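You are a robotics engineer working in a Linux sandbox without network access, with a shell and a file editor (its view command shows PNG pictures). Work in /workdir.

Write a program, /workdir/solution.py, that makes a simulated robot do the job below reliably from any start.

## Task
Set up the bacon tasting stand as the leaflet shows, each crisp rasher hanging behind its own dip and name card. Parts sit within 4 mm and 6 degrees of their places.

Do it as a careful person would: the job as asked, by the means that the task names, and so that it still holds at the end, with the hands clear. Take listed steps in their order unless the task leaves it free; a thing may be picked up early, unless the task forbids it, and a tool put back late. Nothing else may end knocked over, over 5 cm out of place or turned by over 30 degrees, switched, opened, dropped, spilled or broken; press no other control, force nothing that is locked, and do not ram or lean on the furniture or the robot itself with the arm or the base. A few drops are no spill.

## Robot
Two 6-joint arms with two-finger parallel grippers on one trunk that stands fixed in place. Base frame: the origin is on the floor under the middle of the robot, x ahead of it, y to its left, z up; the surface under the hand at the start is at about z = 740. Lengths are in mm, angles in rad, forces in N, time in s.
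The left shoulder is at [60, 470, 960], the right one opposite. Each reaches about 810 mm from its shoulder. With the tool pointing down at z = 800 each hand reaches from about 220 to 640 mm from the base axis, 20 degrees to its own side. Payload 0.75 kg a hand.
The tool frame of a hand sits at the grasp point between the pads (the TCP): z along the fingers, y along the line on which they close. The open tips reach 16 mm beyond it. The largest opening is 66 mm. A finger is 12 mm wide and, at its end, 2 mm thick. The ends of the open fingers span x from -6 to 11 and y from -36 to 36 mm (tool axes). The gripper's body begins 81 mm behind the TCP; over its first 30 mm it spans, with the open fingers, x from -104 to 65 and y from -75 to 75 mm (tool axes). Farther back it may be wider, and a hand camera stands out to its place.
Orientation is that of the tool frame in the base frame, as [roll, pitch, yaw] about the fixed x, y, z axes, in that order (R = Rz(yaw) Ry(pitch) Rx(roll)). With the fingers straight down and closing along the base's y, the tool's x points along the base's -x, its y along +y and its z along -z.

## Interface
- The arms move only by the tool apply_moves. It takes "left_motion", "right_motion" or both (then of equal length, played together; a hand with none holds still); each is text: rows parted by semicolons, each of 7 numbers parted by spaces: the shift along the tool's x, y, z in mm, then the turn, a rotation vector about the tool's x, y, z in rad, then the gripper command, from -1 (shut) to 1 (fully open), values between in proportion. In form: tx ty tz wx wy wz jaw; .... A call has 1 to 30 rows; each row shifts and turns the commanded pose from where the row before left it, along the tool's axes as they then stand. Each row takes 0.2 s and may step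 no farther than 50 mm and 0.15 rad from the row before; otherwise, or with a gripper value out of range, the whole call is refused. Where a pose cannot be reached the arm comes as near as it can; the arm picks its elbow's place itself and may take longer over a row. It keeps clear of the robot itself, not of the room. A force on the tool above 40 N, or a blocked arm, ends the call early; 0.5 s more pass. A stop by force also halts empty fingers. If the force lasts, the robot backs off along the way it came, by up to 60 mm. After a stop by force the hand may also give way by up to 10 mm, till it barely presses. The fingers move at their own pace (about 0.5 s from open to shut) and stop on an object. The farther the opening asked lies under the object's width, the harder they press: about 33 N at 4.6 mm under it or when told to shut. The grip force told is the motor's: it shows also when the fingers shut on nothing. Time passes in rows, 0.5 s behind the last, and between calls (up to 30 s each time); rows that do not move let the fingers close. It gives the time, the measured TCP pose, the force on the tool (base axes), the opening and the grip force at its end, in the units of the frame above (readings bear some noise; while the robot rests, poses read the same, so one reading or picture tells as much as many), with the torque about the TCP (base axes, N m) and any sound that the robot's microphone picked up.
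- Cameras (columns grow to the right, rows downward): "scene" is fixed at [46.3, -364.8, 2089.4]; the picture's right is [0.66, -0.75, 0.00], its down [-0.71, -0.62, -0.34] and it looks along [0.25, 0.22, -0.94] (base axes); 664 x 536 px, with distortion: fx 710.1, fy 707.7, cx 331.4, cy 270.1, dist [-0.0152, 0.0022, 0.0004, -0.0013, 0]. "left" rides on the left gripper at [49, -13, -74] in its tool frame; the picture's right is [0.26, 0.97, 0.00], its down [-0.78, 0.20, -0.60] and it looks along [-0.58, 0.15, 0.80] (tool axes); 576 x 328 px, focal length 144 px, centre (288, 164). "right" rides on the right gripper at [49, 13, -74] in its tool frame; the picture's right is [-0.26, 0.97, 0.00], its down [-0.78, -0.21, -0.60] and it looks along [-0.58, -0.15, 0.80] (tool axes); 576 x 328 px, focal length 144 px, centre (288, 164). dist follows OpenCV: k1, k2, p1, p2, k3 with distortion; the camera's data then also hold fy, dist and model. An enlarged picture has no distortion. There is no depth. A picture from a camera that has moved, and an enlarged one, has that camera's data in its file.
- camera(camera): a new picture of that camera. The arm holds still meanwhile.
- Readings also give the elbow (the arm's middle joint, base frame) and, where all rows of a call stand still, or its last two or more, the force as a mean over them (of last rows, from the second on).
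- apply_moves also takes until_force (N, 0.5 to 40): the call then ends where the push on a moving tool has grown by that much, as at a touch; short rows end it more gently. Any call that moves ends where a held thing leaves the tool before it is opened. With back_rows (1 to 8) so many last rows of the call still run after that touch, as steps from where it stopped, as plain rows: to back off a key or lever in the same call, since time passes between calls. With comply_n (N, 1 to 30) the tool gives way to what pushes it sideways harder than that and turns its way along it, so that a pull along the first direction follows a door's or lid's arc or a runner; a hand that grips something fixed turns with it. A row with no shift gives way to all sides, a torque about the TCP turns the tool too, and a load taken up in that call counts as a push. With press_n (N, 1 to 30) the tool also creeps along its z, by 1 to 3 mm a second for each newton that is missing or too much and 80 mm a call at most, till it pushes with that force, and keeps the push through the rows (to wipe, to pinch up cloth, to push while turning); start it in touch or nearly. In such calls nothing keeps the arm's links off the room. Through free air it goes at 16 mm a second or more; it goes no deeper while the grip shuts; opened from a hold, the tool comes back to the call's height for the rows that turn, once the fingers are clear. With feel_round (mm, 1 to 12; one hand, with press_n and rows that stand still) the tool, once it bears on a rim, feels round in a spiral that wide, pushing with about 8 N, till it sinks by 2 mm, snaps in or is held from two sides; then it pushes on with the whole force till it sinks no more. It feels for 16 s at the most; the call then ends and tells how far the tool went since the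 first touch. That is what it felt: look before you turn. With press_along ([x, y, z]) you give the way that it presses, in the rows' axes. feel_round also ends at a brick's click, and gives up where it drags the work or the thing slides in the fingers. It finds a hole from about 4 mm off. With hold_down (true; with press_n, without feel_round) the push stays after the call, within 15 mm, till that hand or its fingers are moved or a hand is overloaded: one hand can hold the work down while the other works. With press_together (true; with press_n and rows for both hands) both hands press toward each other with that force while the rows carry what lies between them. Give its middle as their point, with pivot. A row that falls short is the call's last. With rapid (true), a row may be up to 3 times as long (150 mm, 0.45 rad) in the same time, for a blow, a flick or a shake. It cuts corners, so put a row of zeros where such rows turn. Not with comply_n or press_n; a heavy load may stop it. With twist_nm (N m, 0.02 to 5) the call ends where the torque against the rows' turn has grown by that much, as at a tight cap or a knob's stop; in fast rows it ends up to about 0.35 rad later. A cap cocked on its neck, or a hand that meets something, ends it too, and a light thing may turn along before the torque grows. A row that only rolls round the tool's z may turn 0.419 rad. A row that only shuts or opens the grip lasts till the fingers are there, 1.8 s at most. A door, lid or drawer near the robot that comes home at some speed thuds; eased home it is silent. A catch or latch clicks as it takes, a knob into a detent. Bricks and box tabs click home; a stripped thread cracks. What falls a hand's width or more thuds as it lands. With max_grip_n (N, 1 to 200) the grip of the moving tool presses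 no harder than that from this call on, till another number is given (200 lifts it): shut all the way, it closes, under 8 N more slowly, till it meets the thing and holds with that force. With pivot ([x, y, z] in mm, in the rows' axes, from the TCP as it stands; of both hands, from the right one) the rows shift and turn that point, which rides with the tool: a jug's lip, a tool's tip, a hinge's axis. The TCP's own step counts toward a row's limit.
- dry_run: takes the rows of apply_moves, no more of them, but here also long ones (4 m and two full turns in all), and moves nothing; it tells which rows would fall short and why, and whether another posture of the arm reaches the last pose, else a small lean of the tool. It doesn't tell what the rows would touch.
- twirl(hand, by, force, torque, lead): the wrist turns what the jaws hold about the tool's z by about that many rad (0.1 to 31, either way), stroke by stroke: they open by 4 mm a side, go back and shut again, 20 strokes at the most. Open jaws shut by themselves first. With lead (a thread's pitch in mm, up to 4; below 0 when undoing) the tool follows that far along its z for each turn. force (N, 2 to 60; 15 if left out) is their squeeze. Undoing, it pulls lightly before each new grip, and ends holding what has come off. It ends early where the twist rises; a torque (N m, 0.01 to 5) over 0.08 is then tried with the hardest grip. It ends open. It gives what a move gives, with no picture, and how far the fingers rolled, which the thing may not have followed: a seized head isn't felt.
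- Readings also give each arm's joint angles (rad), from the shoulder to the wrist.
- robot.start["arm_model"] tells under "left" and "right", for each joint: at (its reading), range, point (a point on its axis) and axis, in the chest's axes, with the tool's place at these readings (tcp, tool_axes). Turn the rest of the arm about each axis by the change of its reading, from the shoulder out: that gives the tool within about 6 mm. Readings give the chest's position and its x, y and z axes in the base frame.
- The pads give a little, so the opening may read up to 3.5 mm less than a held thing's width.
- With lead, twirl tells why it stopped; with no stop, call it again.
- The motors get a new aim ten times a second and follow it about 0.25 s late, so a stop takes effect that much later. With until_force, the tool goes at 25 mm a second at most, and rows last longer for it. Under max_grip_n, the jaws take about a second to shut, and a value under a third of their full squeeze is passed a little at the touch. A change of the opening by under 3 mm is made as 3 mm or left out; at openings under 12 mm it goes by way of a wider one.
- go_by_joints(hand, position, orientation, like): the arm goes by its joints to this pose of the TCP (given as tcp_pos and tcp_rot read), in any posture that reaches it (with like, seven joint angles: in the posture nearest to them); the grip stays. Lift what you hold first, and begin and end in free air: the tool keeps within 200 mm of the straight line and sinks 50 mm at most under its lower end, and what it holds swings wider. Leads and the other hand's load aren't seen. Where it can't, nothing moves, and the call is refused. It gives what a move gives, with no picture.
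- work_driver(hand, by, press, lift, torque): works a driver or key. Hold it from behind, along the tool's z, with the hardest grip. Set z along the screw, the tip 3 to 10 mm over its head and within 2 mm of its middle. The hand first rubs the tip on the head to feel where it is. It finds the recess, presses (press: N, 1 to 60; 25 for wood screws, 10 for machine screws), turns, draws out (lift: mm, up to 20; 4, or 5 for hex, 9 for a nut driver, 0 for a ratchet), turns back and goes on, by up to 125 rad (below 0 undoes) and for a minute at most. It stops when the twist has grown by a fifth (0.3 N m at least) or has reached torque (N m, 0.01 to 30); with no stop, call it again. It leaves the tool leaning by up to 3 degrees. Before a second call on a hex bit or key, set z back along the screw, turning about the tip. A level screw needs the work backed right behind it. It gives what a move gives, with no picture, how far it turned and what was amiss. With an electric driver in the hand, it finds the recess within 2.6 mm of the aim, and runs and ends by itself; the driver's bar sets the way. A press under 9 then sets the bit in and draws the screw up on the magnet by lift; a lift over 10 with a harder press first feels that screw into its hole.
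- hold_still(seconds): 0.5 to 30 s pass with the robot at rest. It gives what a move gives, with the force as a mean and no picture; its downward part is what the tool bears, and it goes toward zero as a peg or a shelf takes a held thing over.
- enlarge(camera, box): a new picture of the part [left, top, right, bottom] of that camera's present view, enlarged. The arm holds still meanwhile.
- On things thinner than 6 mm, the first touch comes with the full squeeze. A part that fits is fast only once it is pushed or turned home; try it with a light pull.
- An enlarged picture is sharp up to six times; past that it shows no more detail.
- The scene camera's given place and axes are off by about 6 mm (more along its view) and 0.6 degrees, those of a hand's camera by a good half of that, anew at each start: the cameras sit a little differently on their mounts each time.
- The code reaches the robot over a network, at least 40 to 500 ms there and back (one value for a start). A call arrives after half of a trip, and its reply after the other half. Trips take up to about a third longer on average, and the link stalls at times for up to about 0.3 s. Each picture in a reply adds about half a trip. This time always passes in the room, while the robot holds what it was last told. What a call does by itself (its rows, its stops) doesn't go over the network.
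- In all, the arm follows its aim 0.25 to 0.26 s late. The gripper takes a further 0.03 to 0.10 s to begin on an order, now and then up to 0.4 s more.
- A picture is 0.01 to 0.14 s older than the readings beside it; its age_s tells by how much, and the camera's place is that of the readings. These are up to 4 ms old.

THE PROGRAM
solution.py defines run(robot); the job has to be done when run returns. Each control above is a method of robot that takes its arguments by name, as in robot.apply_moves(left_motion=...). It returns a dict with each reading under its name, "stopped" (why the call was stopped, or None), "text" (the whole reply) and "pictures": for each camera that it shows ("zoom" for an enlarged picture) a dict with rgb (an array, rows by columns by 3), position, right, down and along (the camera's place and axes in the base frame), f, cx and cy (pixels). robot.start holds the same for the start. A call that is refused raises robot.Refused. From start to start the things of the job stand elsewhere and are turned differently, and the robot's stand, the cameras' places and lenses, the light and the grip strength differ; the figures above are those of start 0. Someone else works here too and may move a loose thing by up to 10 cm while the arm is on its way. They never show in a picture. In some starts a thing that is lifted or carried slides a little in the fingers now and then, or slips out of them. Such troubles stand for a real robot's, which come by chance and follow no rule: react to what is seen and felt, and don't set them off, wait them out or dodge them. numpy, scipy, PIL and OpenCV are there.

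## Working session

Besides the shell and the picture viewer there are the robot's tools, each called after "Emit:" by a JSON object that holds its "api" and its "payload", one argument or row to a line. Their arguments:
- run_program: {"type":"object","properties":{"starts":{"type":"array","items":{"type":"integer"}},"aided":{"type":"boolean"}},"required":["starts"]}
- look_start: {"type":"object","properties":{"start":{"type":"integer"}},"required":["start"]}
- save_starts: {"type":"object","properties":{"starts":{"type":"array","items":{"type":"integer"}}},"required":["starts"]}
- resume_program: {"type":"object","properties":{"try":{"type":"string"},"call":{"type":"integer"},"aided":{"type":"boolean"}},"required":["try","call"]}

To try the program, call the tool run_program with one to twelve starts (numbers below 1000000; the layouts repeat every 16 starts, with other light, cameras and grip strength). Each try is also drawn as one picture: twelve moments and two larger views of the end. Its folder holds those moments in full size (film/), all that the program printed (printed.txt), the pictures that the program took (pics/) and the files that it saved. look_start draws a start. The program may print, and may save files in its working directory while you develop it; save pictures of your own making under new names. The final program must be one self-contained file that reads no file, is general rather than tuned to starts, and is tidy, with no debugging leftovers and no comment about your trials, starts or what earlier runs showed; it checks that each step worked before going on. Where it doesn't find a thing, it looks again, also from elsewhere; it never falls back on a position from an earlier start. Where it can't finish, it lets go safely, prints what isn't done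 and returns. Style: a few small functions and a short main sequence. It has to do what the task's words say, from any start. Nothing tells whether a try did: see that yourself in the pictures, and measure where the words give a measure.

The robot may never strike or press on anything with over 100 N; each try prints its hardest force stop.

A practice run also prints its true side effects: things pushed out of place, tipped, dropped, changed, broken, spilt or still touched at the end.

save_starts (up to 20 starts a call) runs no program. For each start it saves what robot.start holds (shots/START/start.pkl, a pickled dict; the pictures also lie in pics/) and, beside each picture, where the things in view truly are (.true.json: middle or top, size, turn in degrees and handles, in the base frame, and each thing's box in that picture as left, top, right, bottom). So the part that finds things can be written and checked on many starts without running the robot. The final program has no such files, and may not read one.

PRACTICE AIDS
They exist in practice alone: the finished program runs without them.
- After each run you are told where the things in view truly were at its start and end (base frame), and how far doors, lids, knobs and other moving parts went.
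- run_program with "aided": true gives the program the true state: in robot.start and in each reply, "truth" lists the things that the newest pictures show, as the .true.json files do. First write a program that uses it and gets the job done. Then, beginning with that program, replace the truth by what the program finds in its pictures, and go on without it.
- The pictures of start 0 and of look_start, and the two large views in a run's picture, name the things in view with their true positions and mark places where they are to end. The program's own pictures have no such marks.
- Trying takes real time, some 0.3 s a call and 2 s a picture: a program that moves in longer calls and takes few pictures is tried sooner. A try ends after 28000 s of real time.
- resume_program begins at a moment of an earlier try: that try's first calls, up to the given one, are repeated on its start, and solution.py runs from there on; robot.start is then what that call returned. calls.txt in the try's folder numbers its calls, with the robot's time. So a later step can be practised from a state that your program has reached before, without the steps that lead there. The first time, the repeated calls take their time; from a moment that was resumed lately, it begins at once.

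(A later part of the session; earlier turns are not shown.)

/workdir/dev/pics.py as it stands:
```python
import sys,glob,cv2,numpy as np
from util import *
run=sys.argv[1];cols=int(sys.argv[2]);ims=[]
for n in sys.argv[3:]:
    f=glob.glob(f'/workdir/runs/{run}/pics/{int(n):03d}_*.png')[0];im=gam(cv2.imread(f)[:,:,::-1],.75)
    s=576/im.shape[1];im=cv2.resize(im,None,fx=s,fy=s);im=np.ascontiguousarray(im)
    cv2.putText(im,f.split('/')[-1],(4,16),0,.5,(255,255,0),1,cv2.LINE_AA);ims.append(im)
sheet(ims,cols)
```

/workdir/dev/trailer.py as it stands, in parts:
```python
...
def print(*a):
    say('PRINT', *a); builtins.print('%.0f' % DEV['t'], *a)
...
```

View /workdir/runs/044_start123/film.png

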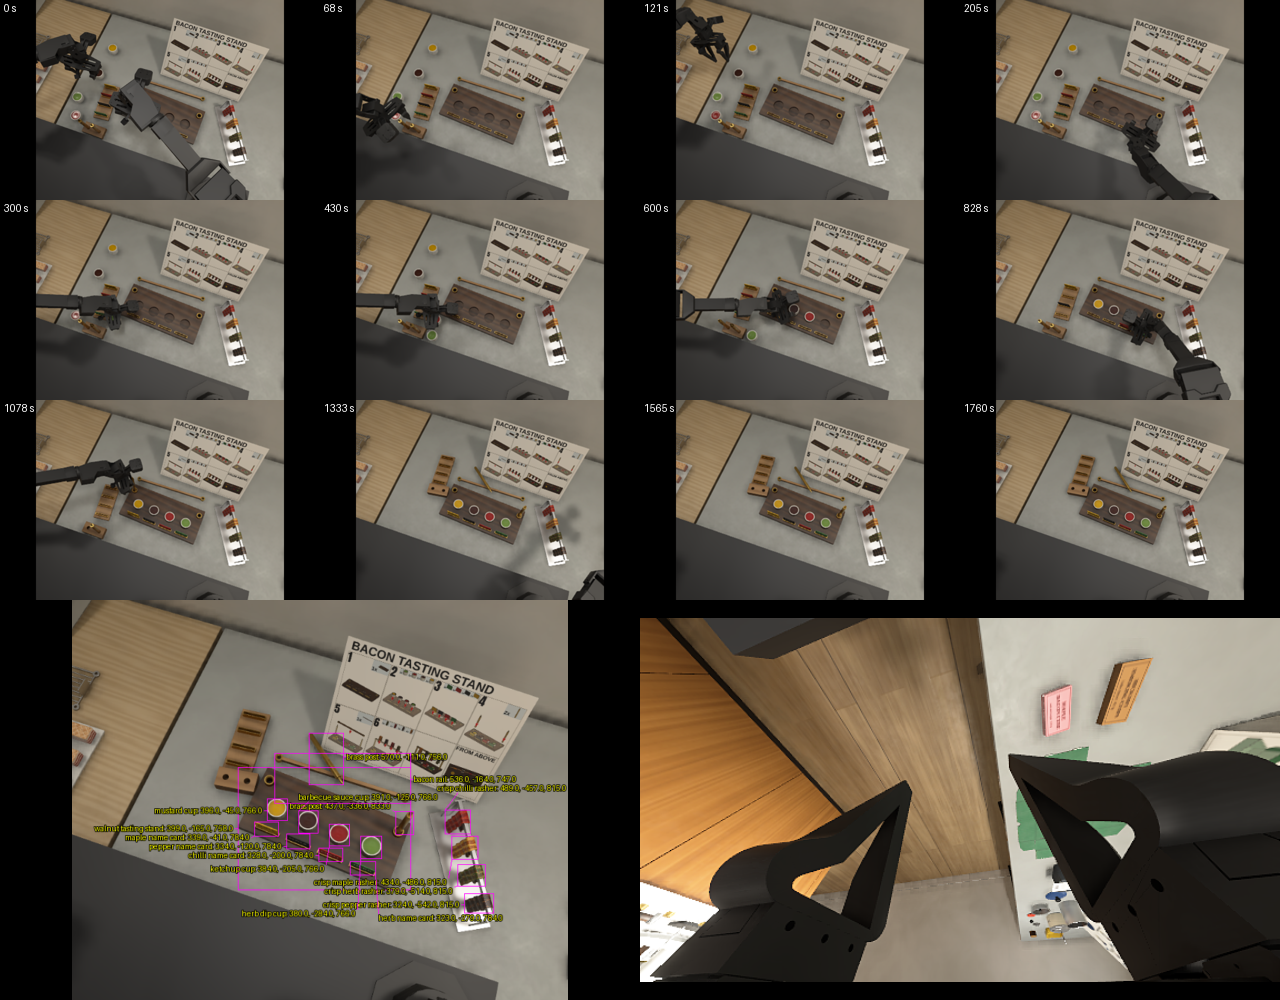

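```bash
cd /workdir/dev && python pics.py 044_start123 3 460 461 469 470 483 484 490 491 497 498 512 513 516 517 526 && cp ../tmp/a.png ../tmp/b.png && python pics.py 044_start123 3 527 538 539 548 549 558 559 574 575 577 578 581 582 586 587
```

```text
(no output)
```

View /workdir/tmp/b.png

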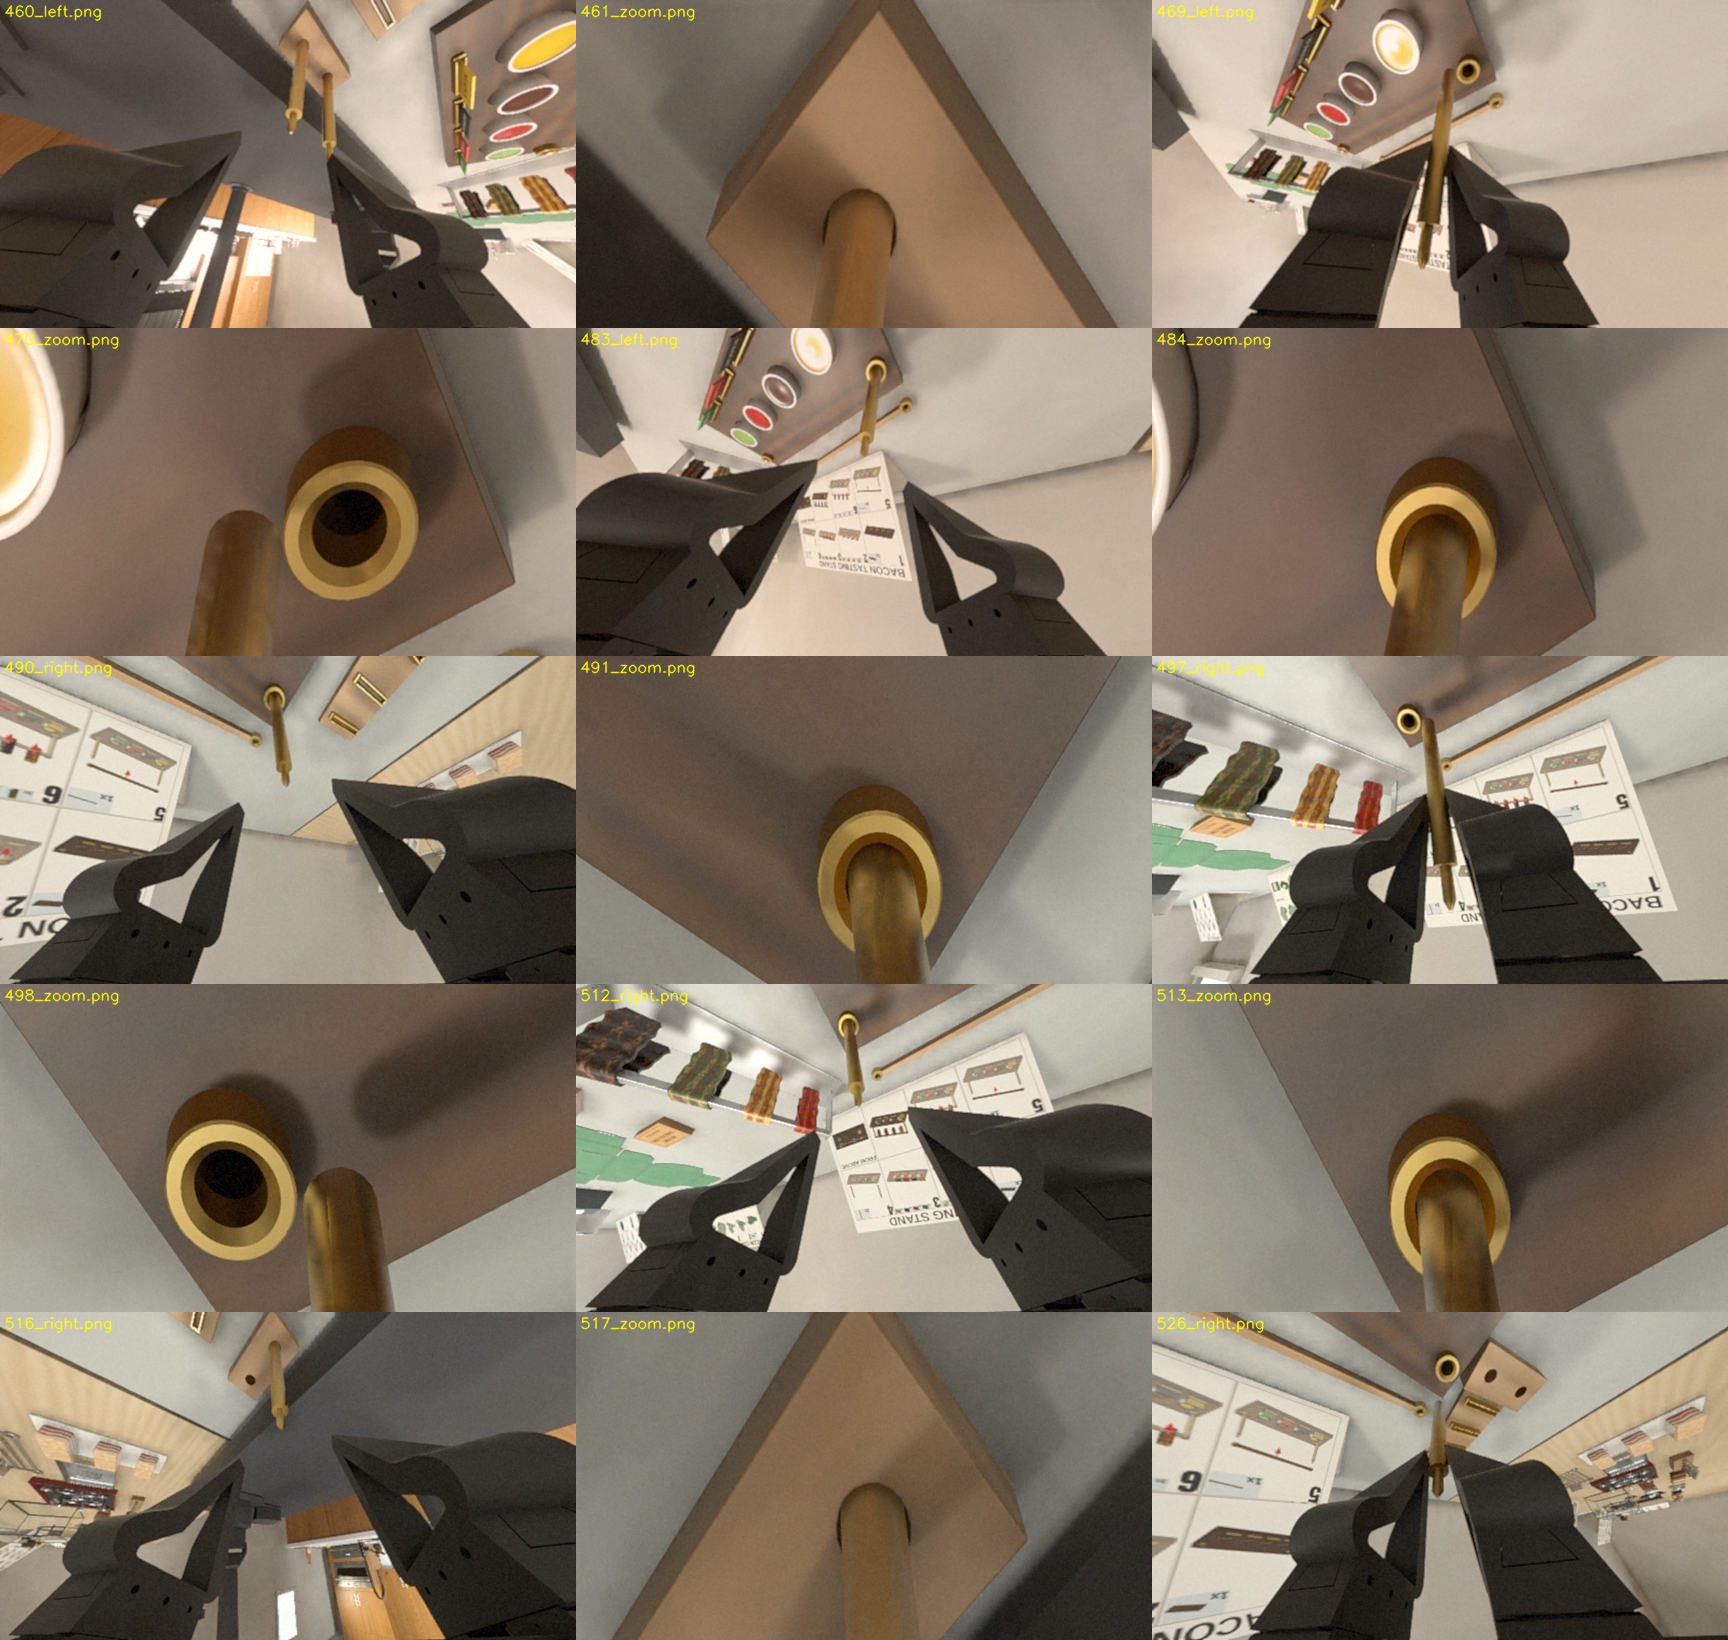

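View /workdir/tmp/a.png

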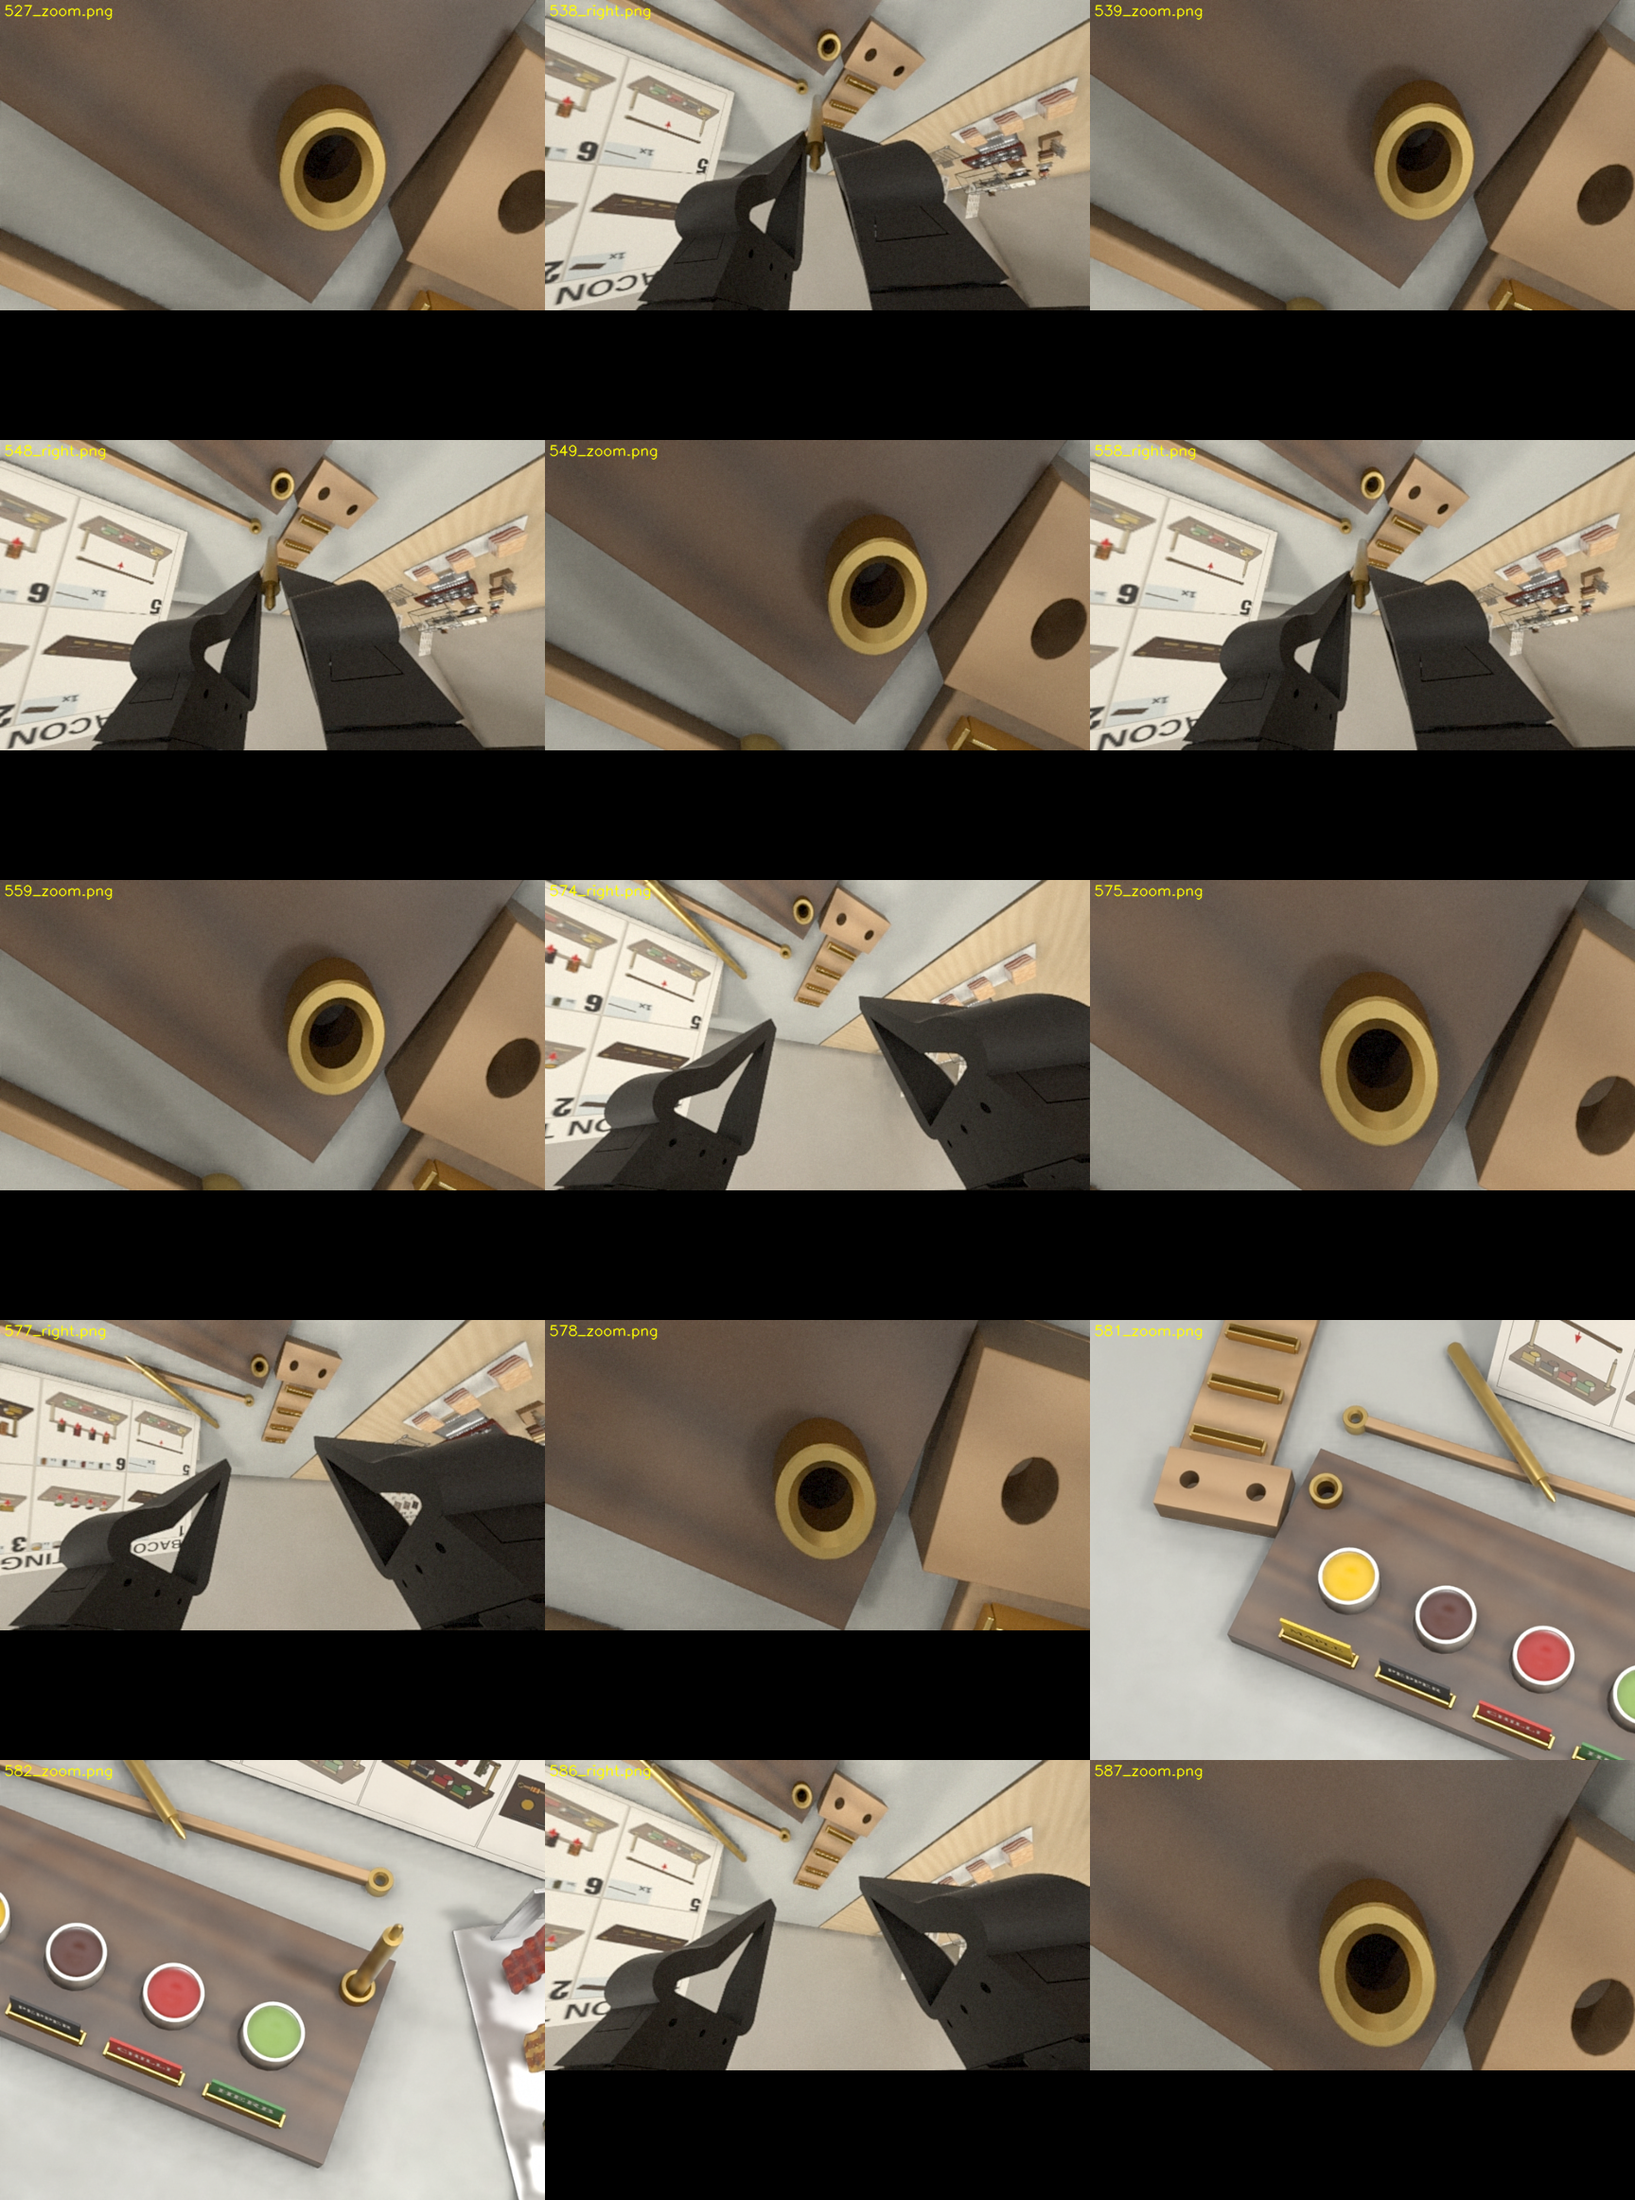

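```bash
cd /workdir/dev && python pics.py 044_start122 3 735 736 739 740 744 745 750 751 754 755 758 759 && cp ../tmp/a.png ../tmp/b.png && python pics.py 044_start122 3 690 691 698 699 712 713 769 770 773 774 777 778; grep -n "" ../runs/044_start123/calls.txt | sed -n 455,480p
```

```text
455:455 1146.5 s apply_moves
456:456 1149.2 s apply_moves
457:457 1152.0 s apply_moves
458:458 1153.8 s apply_moves
459:459 1155.5 s apply_moves
460:460 1158.7 s apply_moves
461:461 1160.5 s apply_moves
462:462 1160.8 s camera
463:463 1161.2 s enlarge
464:464 1169.8 s apply_moves
465:465 1172.8 s apply_moves
466:466 1173.1 s camera
467:467 1173.5 s enlarge
468:468 1176.3 s apply_moves
469:469 1179.4 s apply_moves
470:470 1181.4 s apply_moves
471:471 1183.2 s apply_moves
472:472 1185.0 s apply_moves
473:473 1188.2 s apply_moves
474:474 1195.3 s apply_moves
475:475 1196.3 s apply_moves
476:476 1196.5 s camera
477:477 1197.0 s enlarge
478:478 1200.2 s apply_moves
479:479 1202.0 s apply_moves
480:480 1204.0 s apply_moves
```

View /workdir/tmp/b.png

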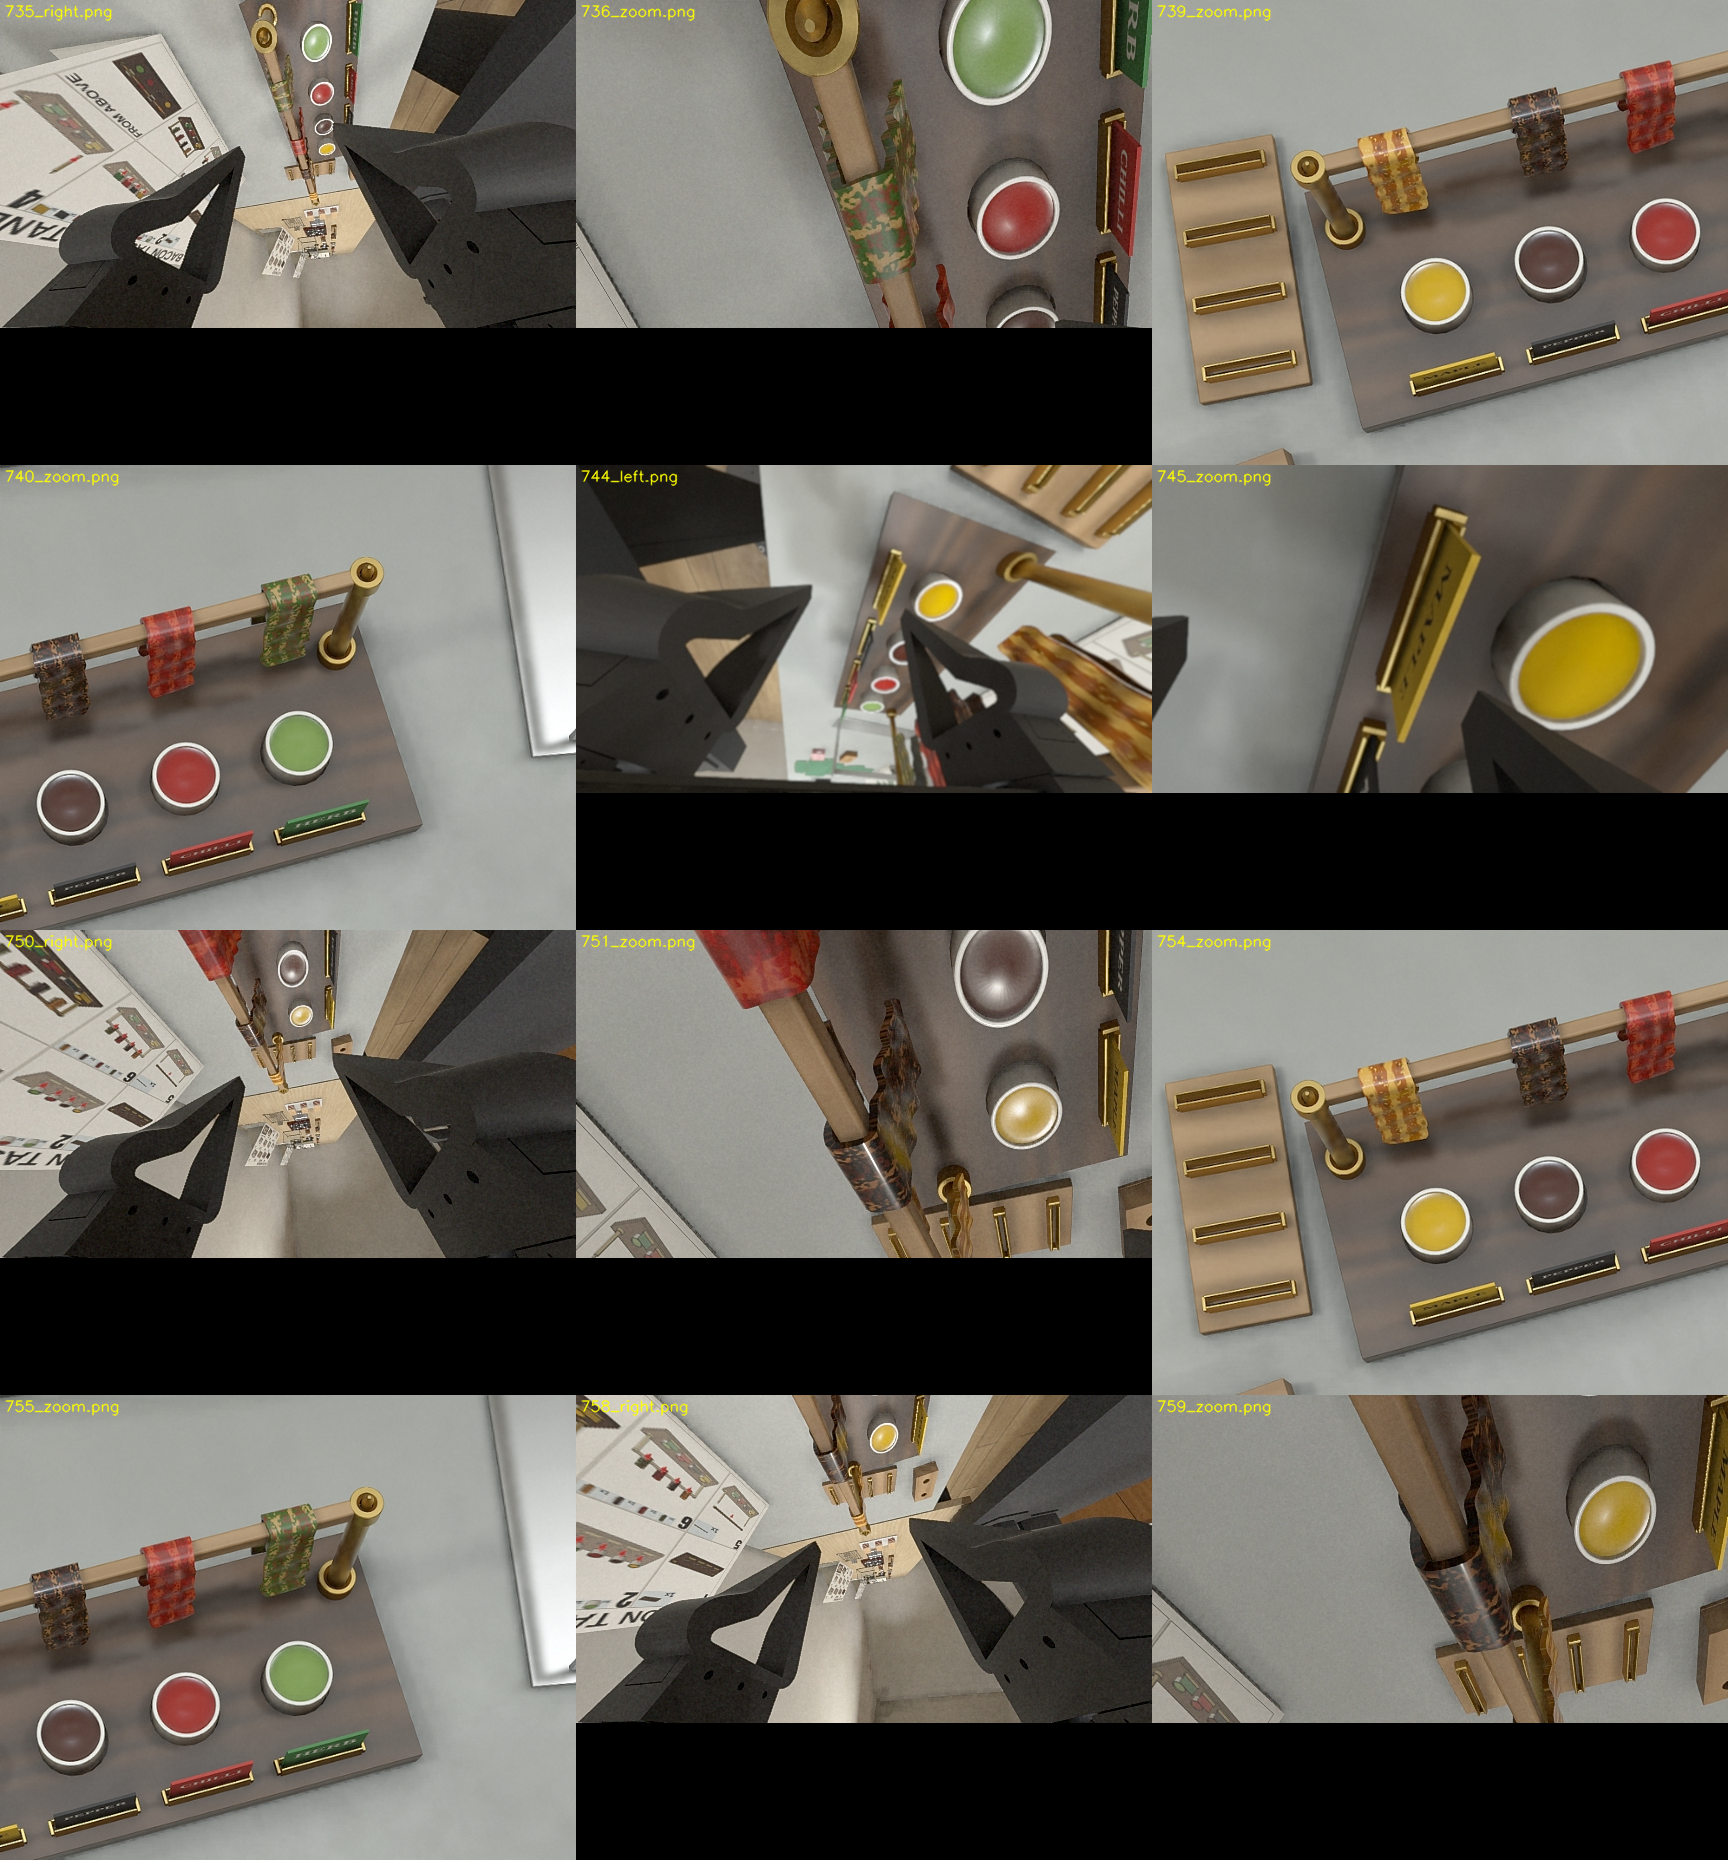

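View /workdir/tmp/a.png

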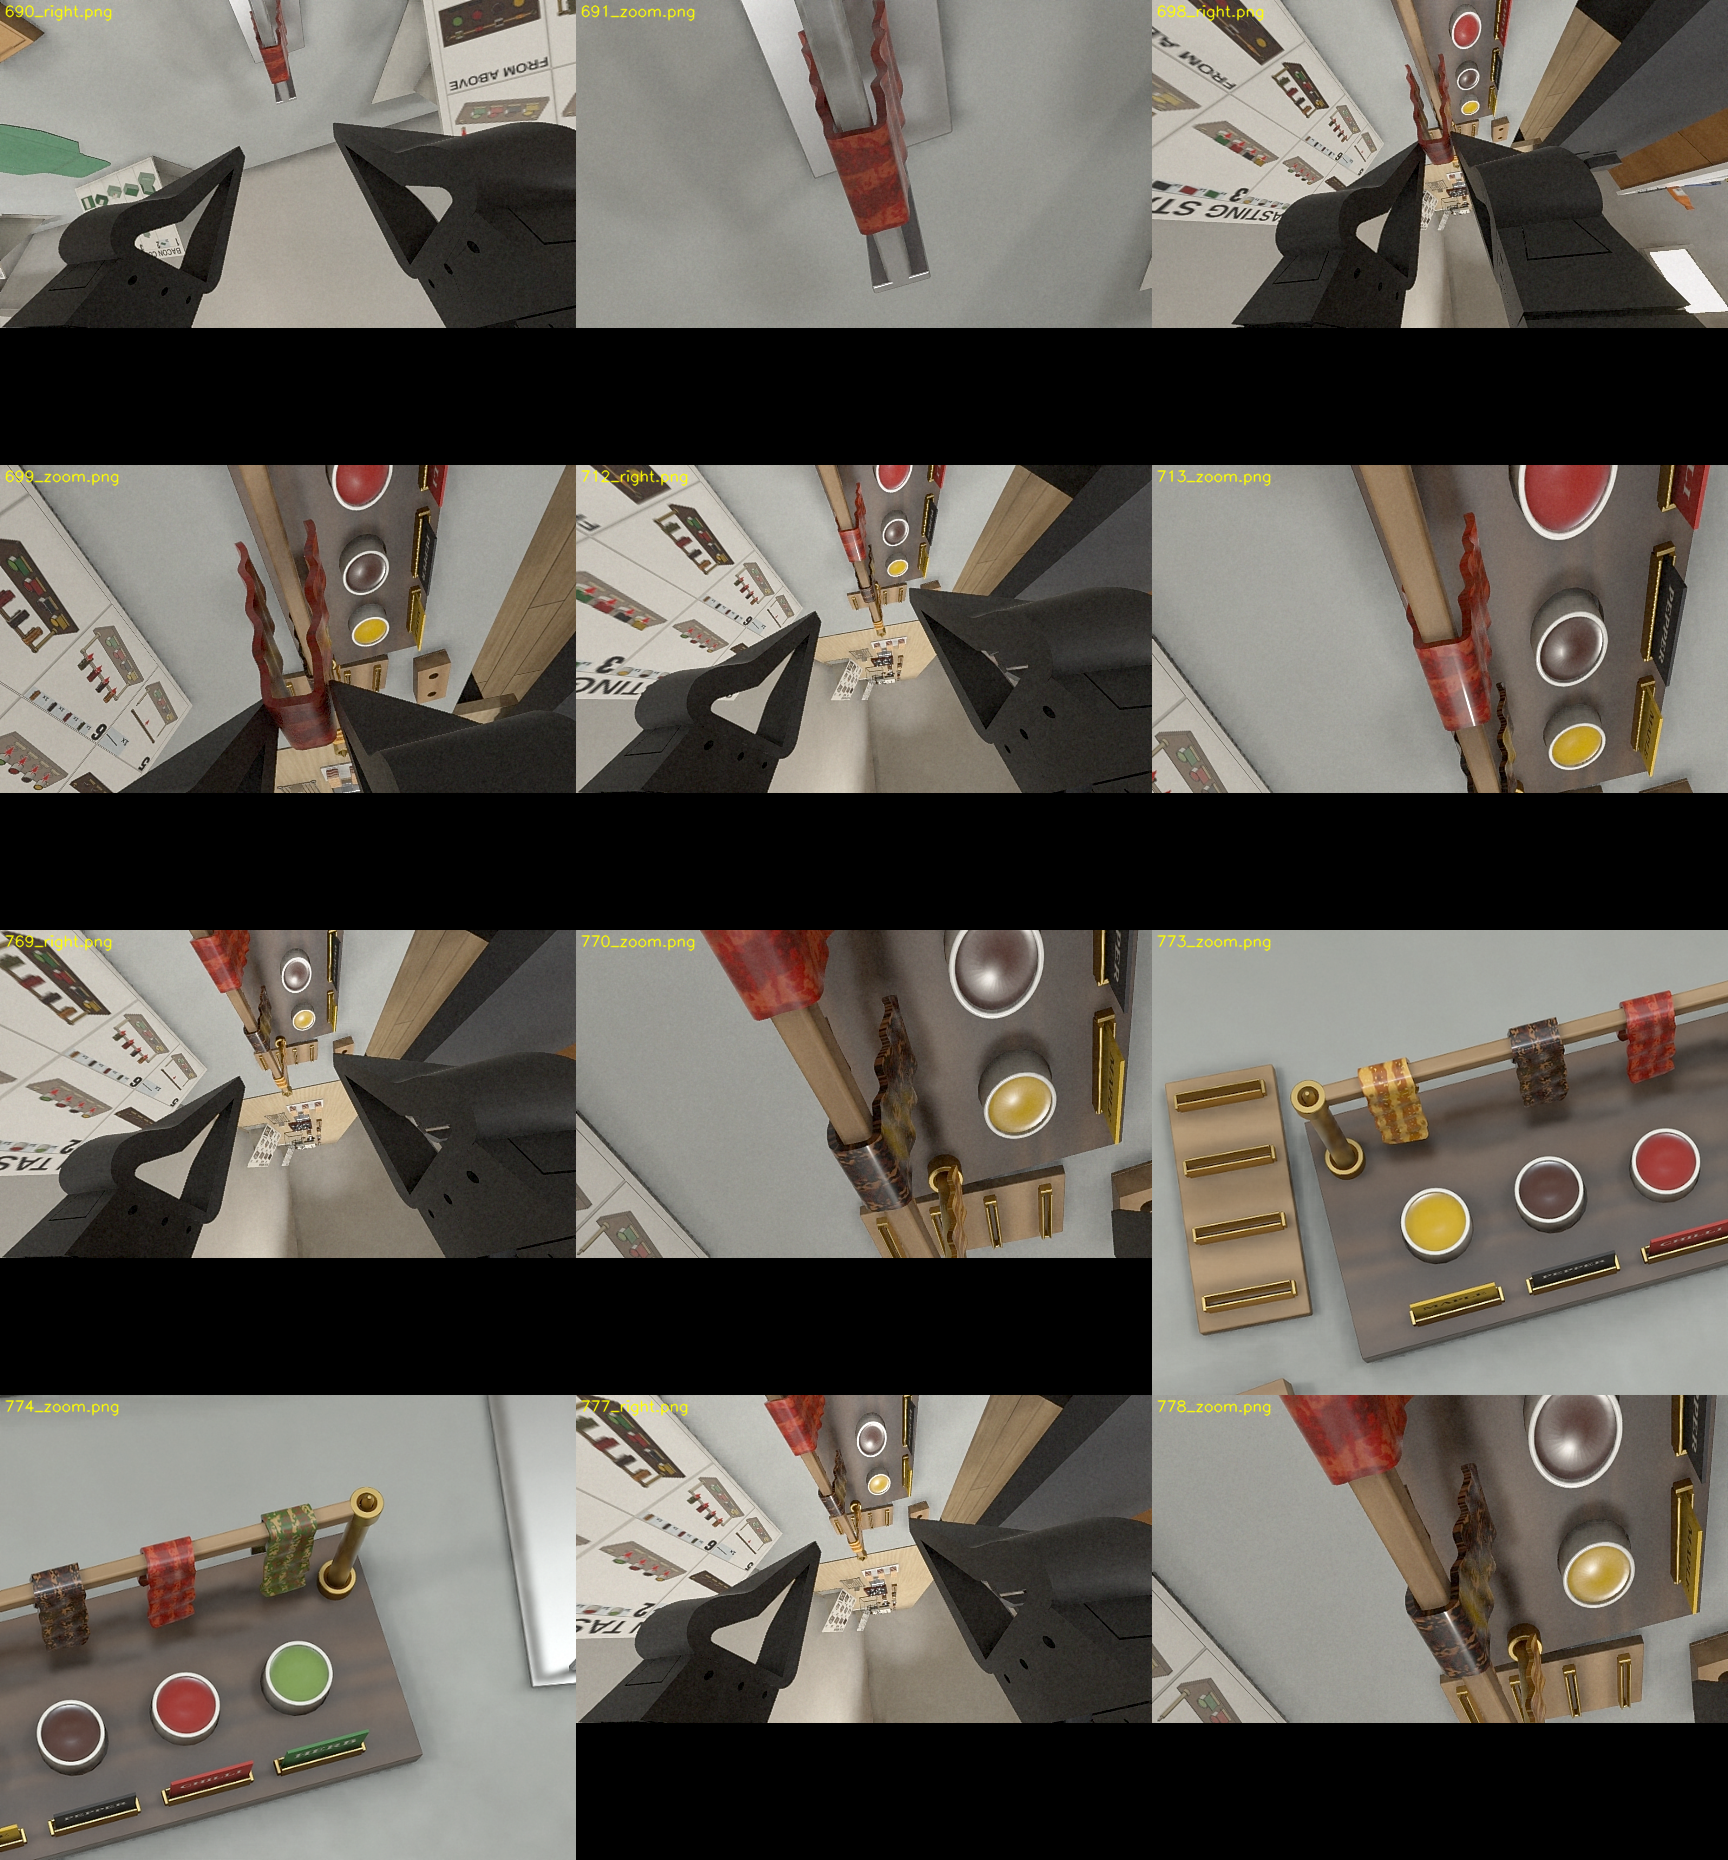

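```bash
cd /workdir/dev && python pics.py 044_start122 3 669 670 678 679 687 688 616 617 626 627 638 639; python - <<'EOF'
import re
calls=[l.split() for l in open('/workdir/runs/044_start122/calls.txt')]
print([' '.join(c) for c in calls[605:645]])
EOF
```

```text
['606 1429.8 s apply_moves', '607 1431.8 s apply_moves', '608 1434.3 s apply_moves', '609 1434.4 s camera', '610 1434.6 s enlarge', '611 1444.1 s apply_moves', '612 1450.4 s apply_moves', '613 1457.1 s apply_moves', '614 1458.7 s apply_moves', '615 1458.9 s camera', '616 1459.1 s enlarge', '617 1461.8 s apply_moves', '618 1463.9 s apply_moves', '619 1466.9 s apply_moves', '620 1471.8 s apply_moves', '621 1478.8 s apply_moves', '622 1480.4 s apply_moves', '623 1480.5 s camera', '624 1480.8 s enlarge', '625 1483.0 s apply_moves', '626 1487.5 s apply_moves', '627 1489.5 s apply_moves', '628 1491.2 s apply_moves', '629 1492.8 s apply_moves', '630 1494.9 s apply_moves', '631 1497.3 s apply_moves', '632 1497.5 s camera', '633 1497.7 s enlarge', '634 1504.6 s apply_moves', '635 1504.7 s camera', '636 1504.9 s enlarge', '637 1507.7 s apply_moves', '638 1509.8 s apply_moves', '639 1512.8 s apply_moves', '640 1517.7 s apply_moves', '641 1524.5 s apply_moves', '642 1526.0 s apply_moves', '643 1526.1 s camera', '644 1526.3 s enlarge', '645 1528.4 s apply_moves']
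```

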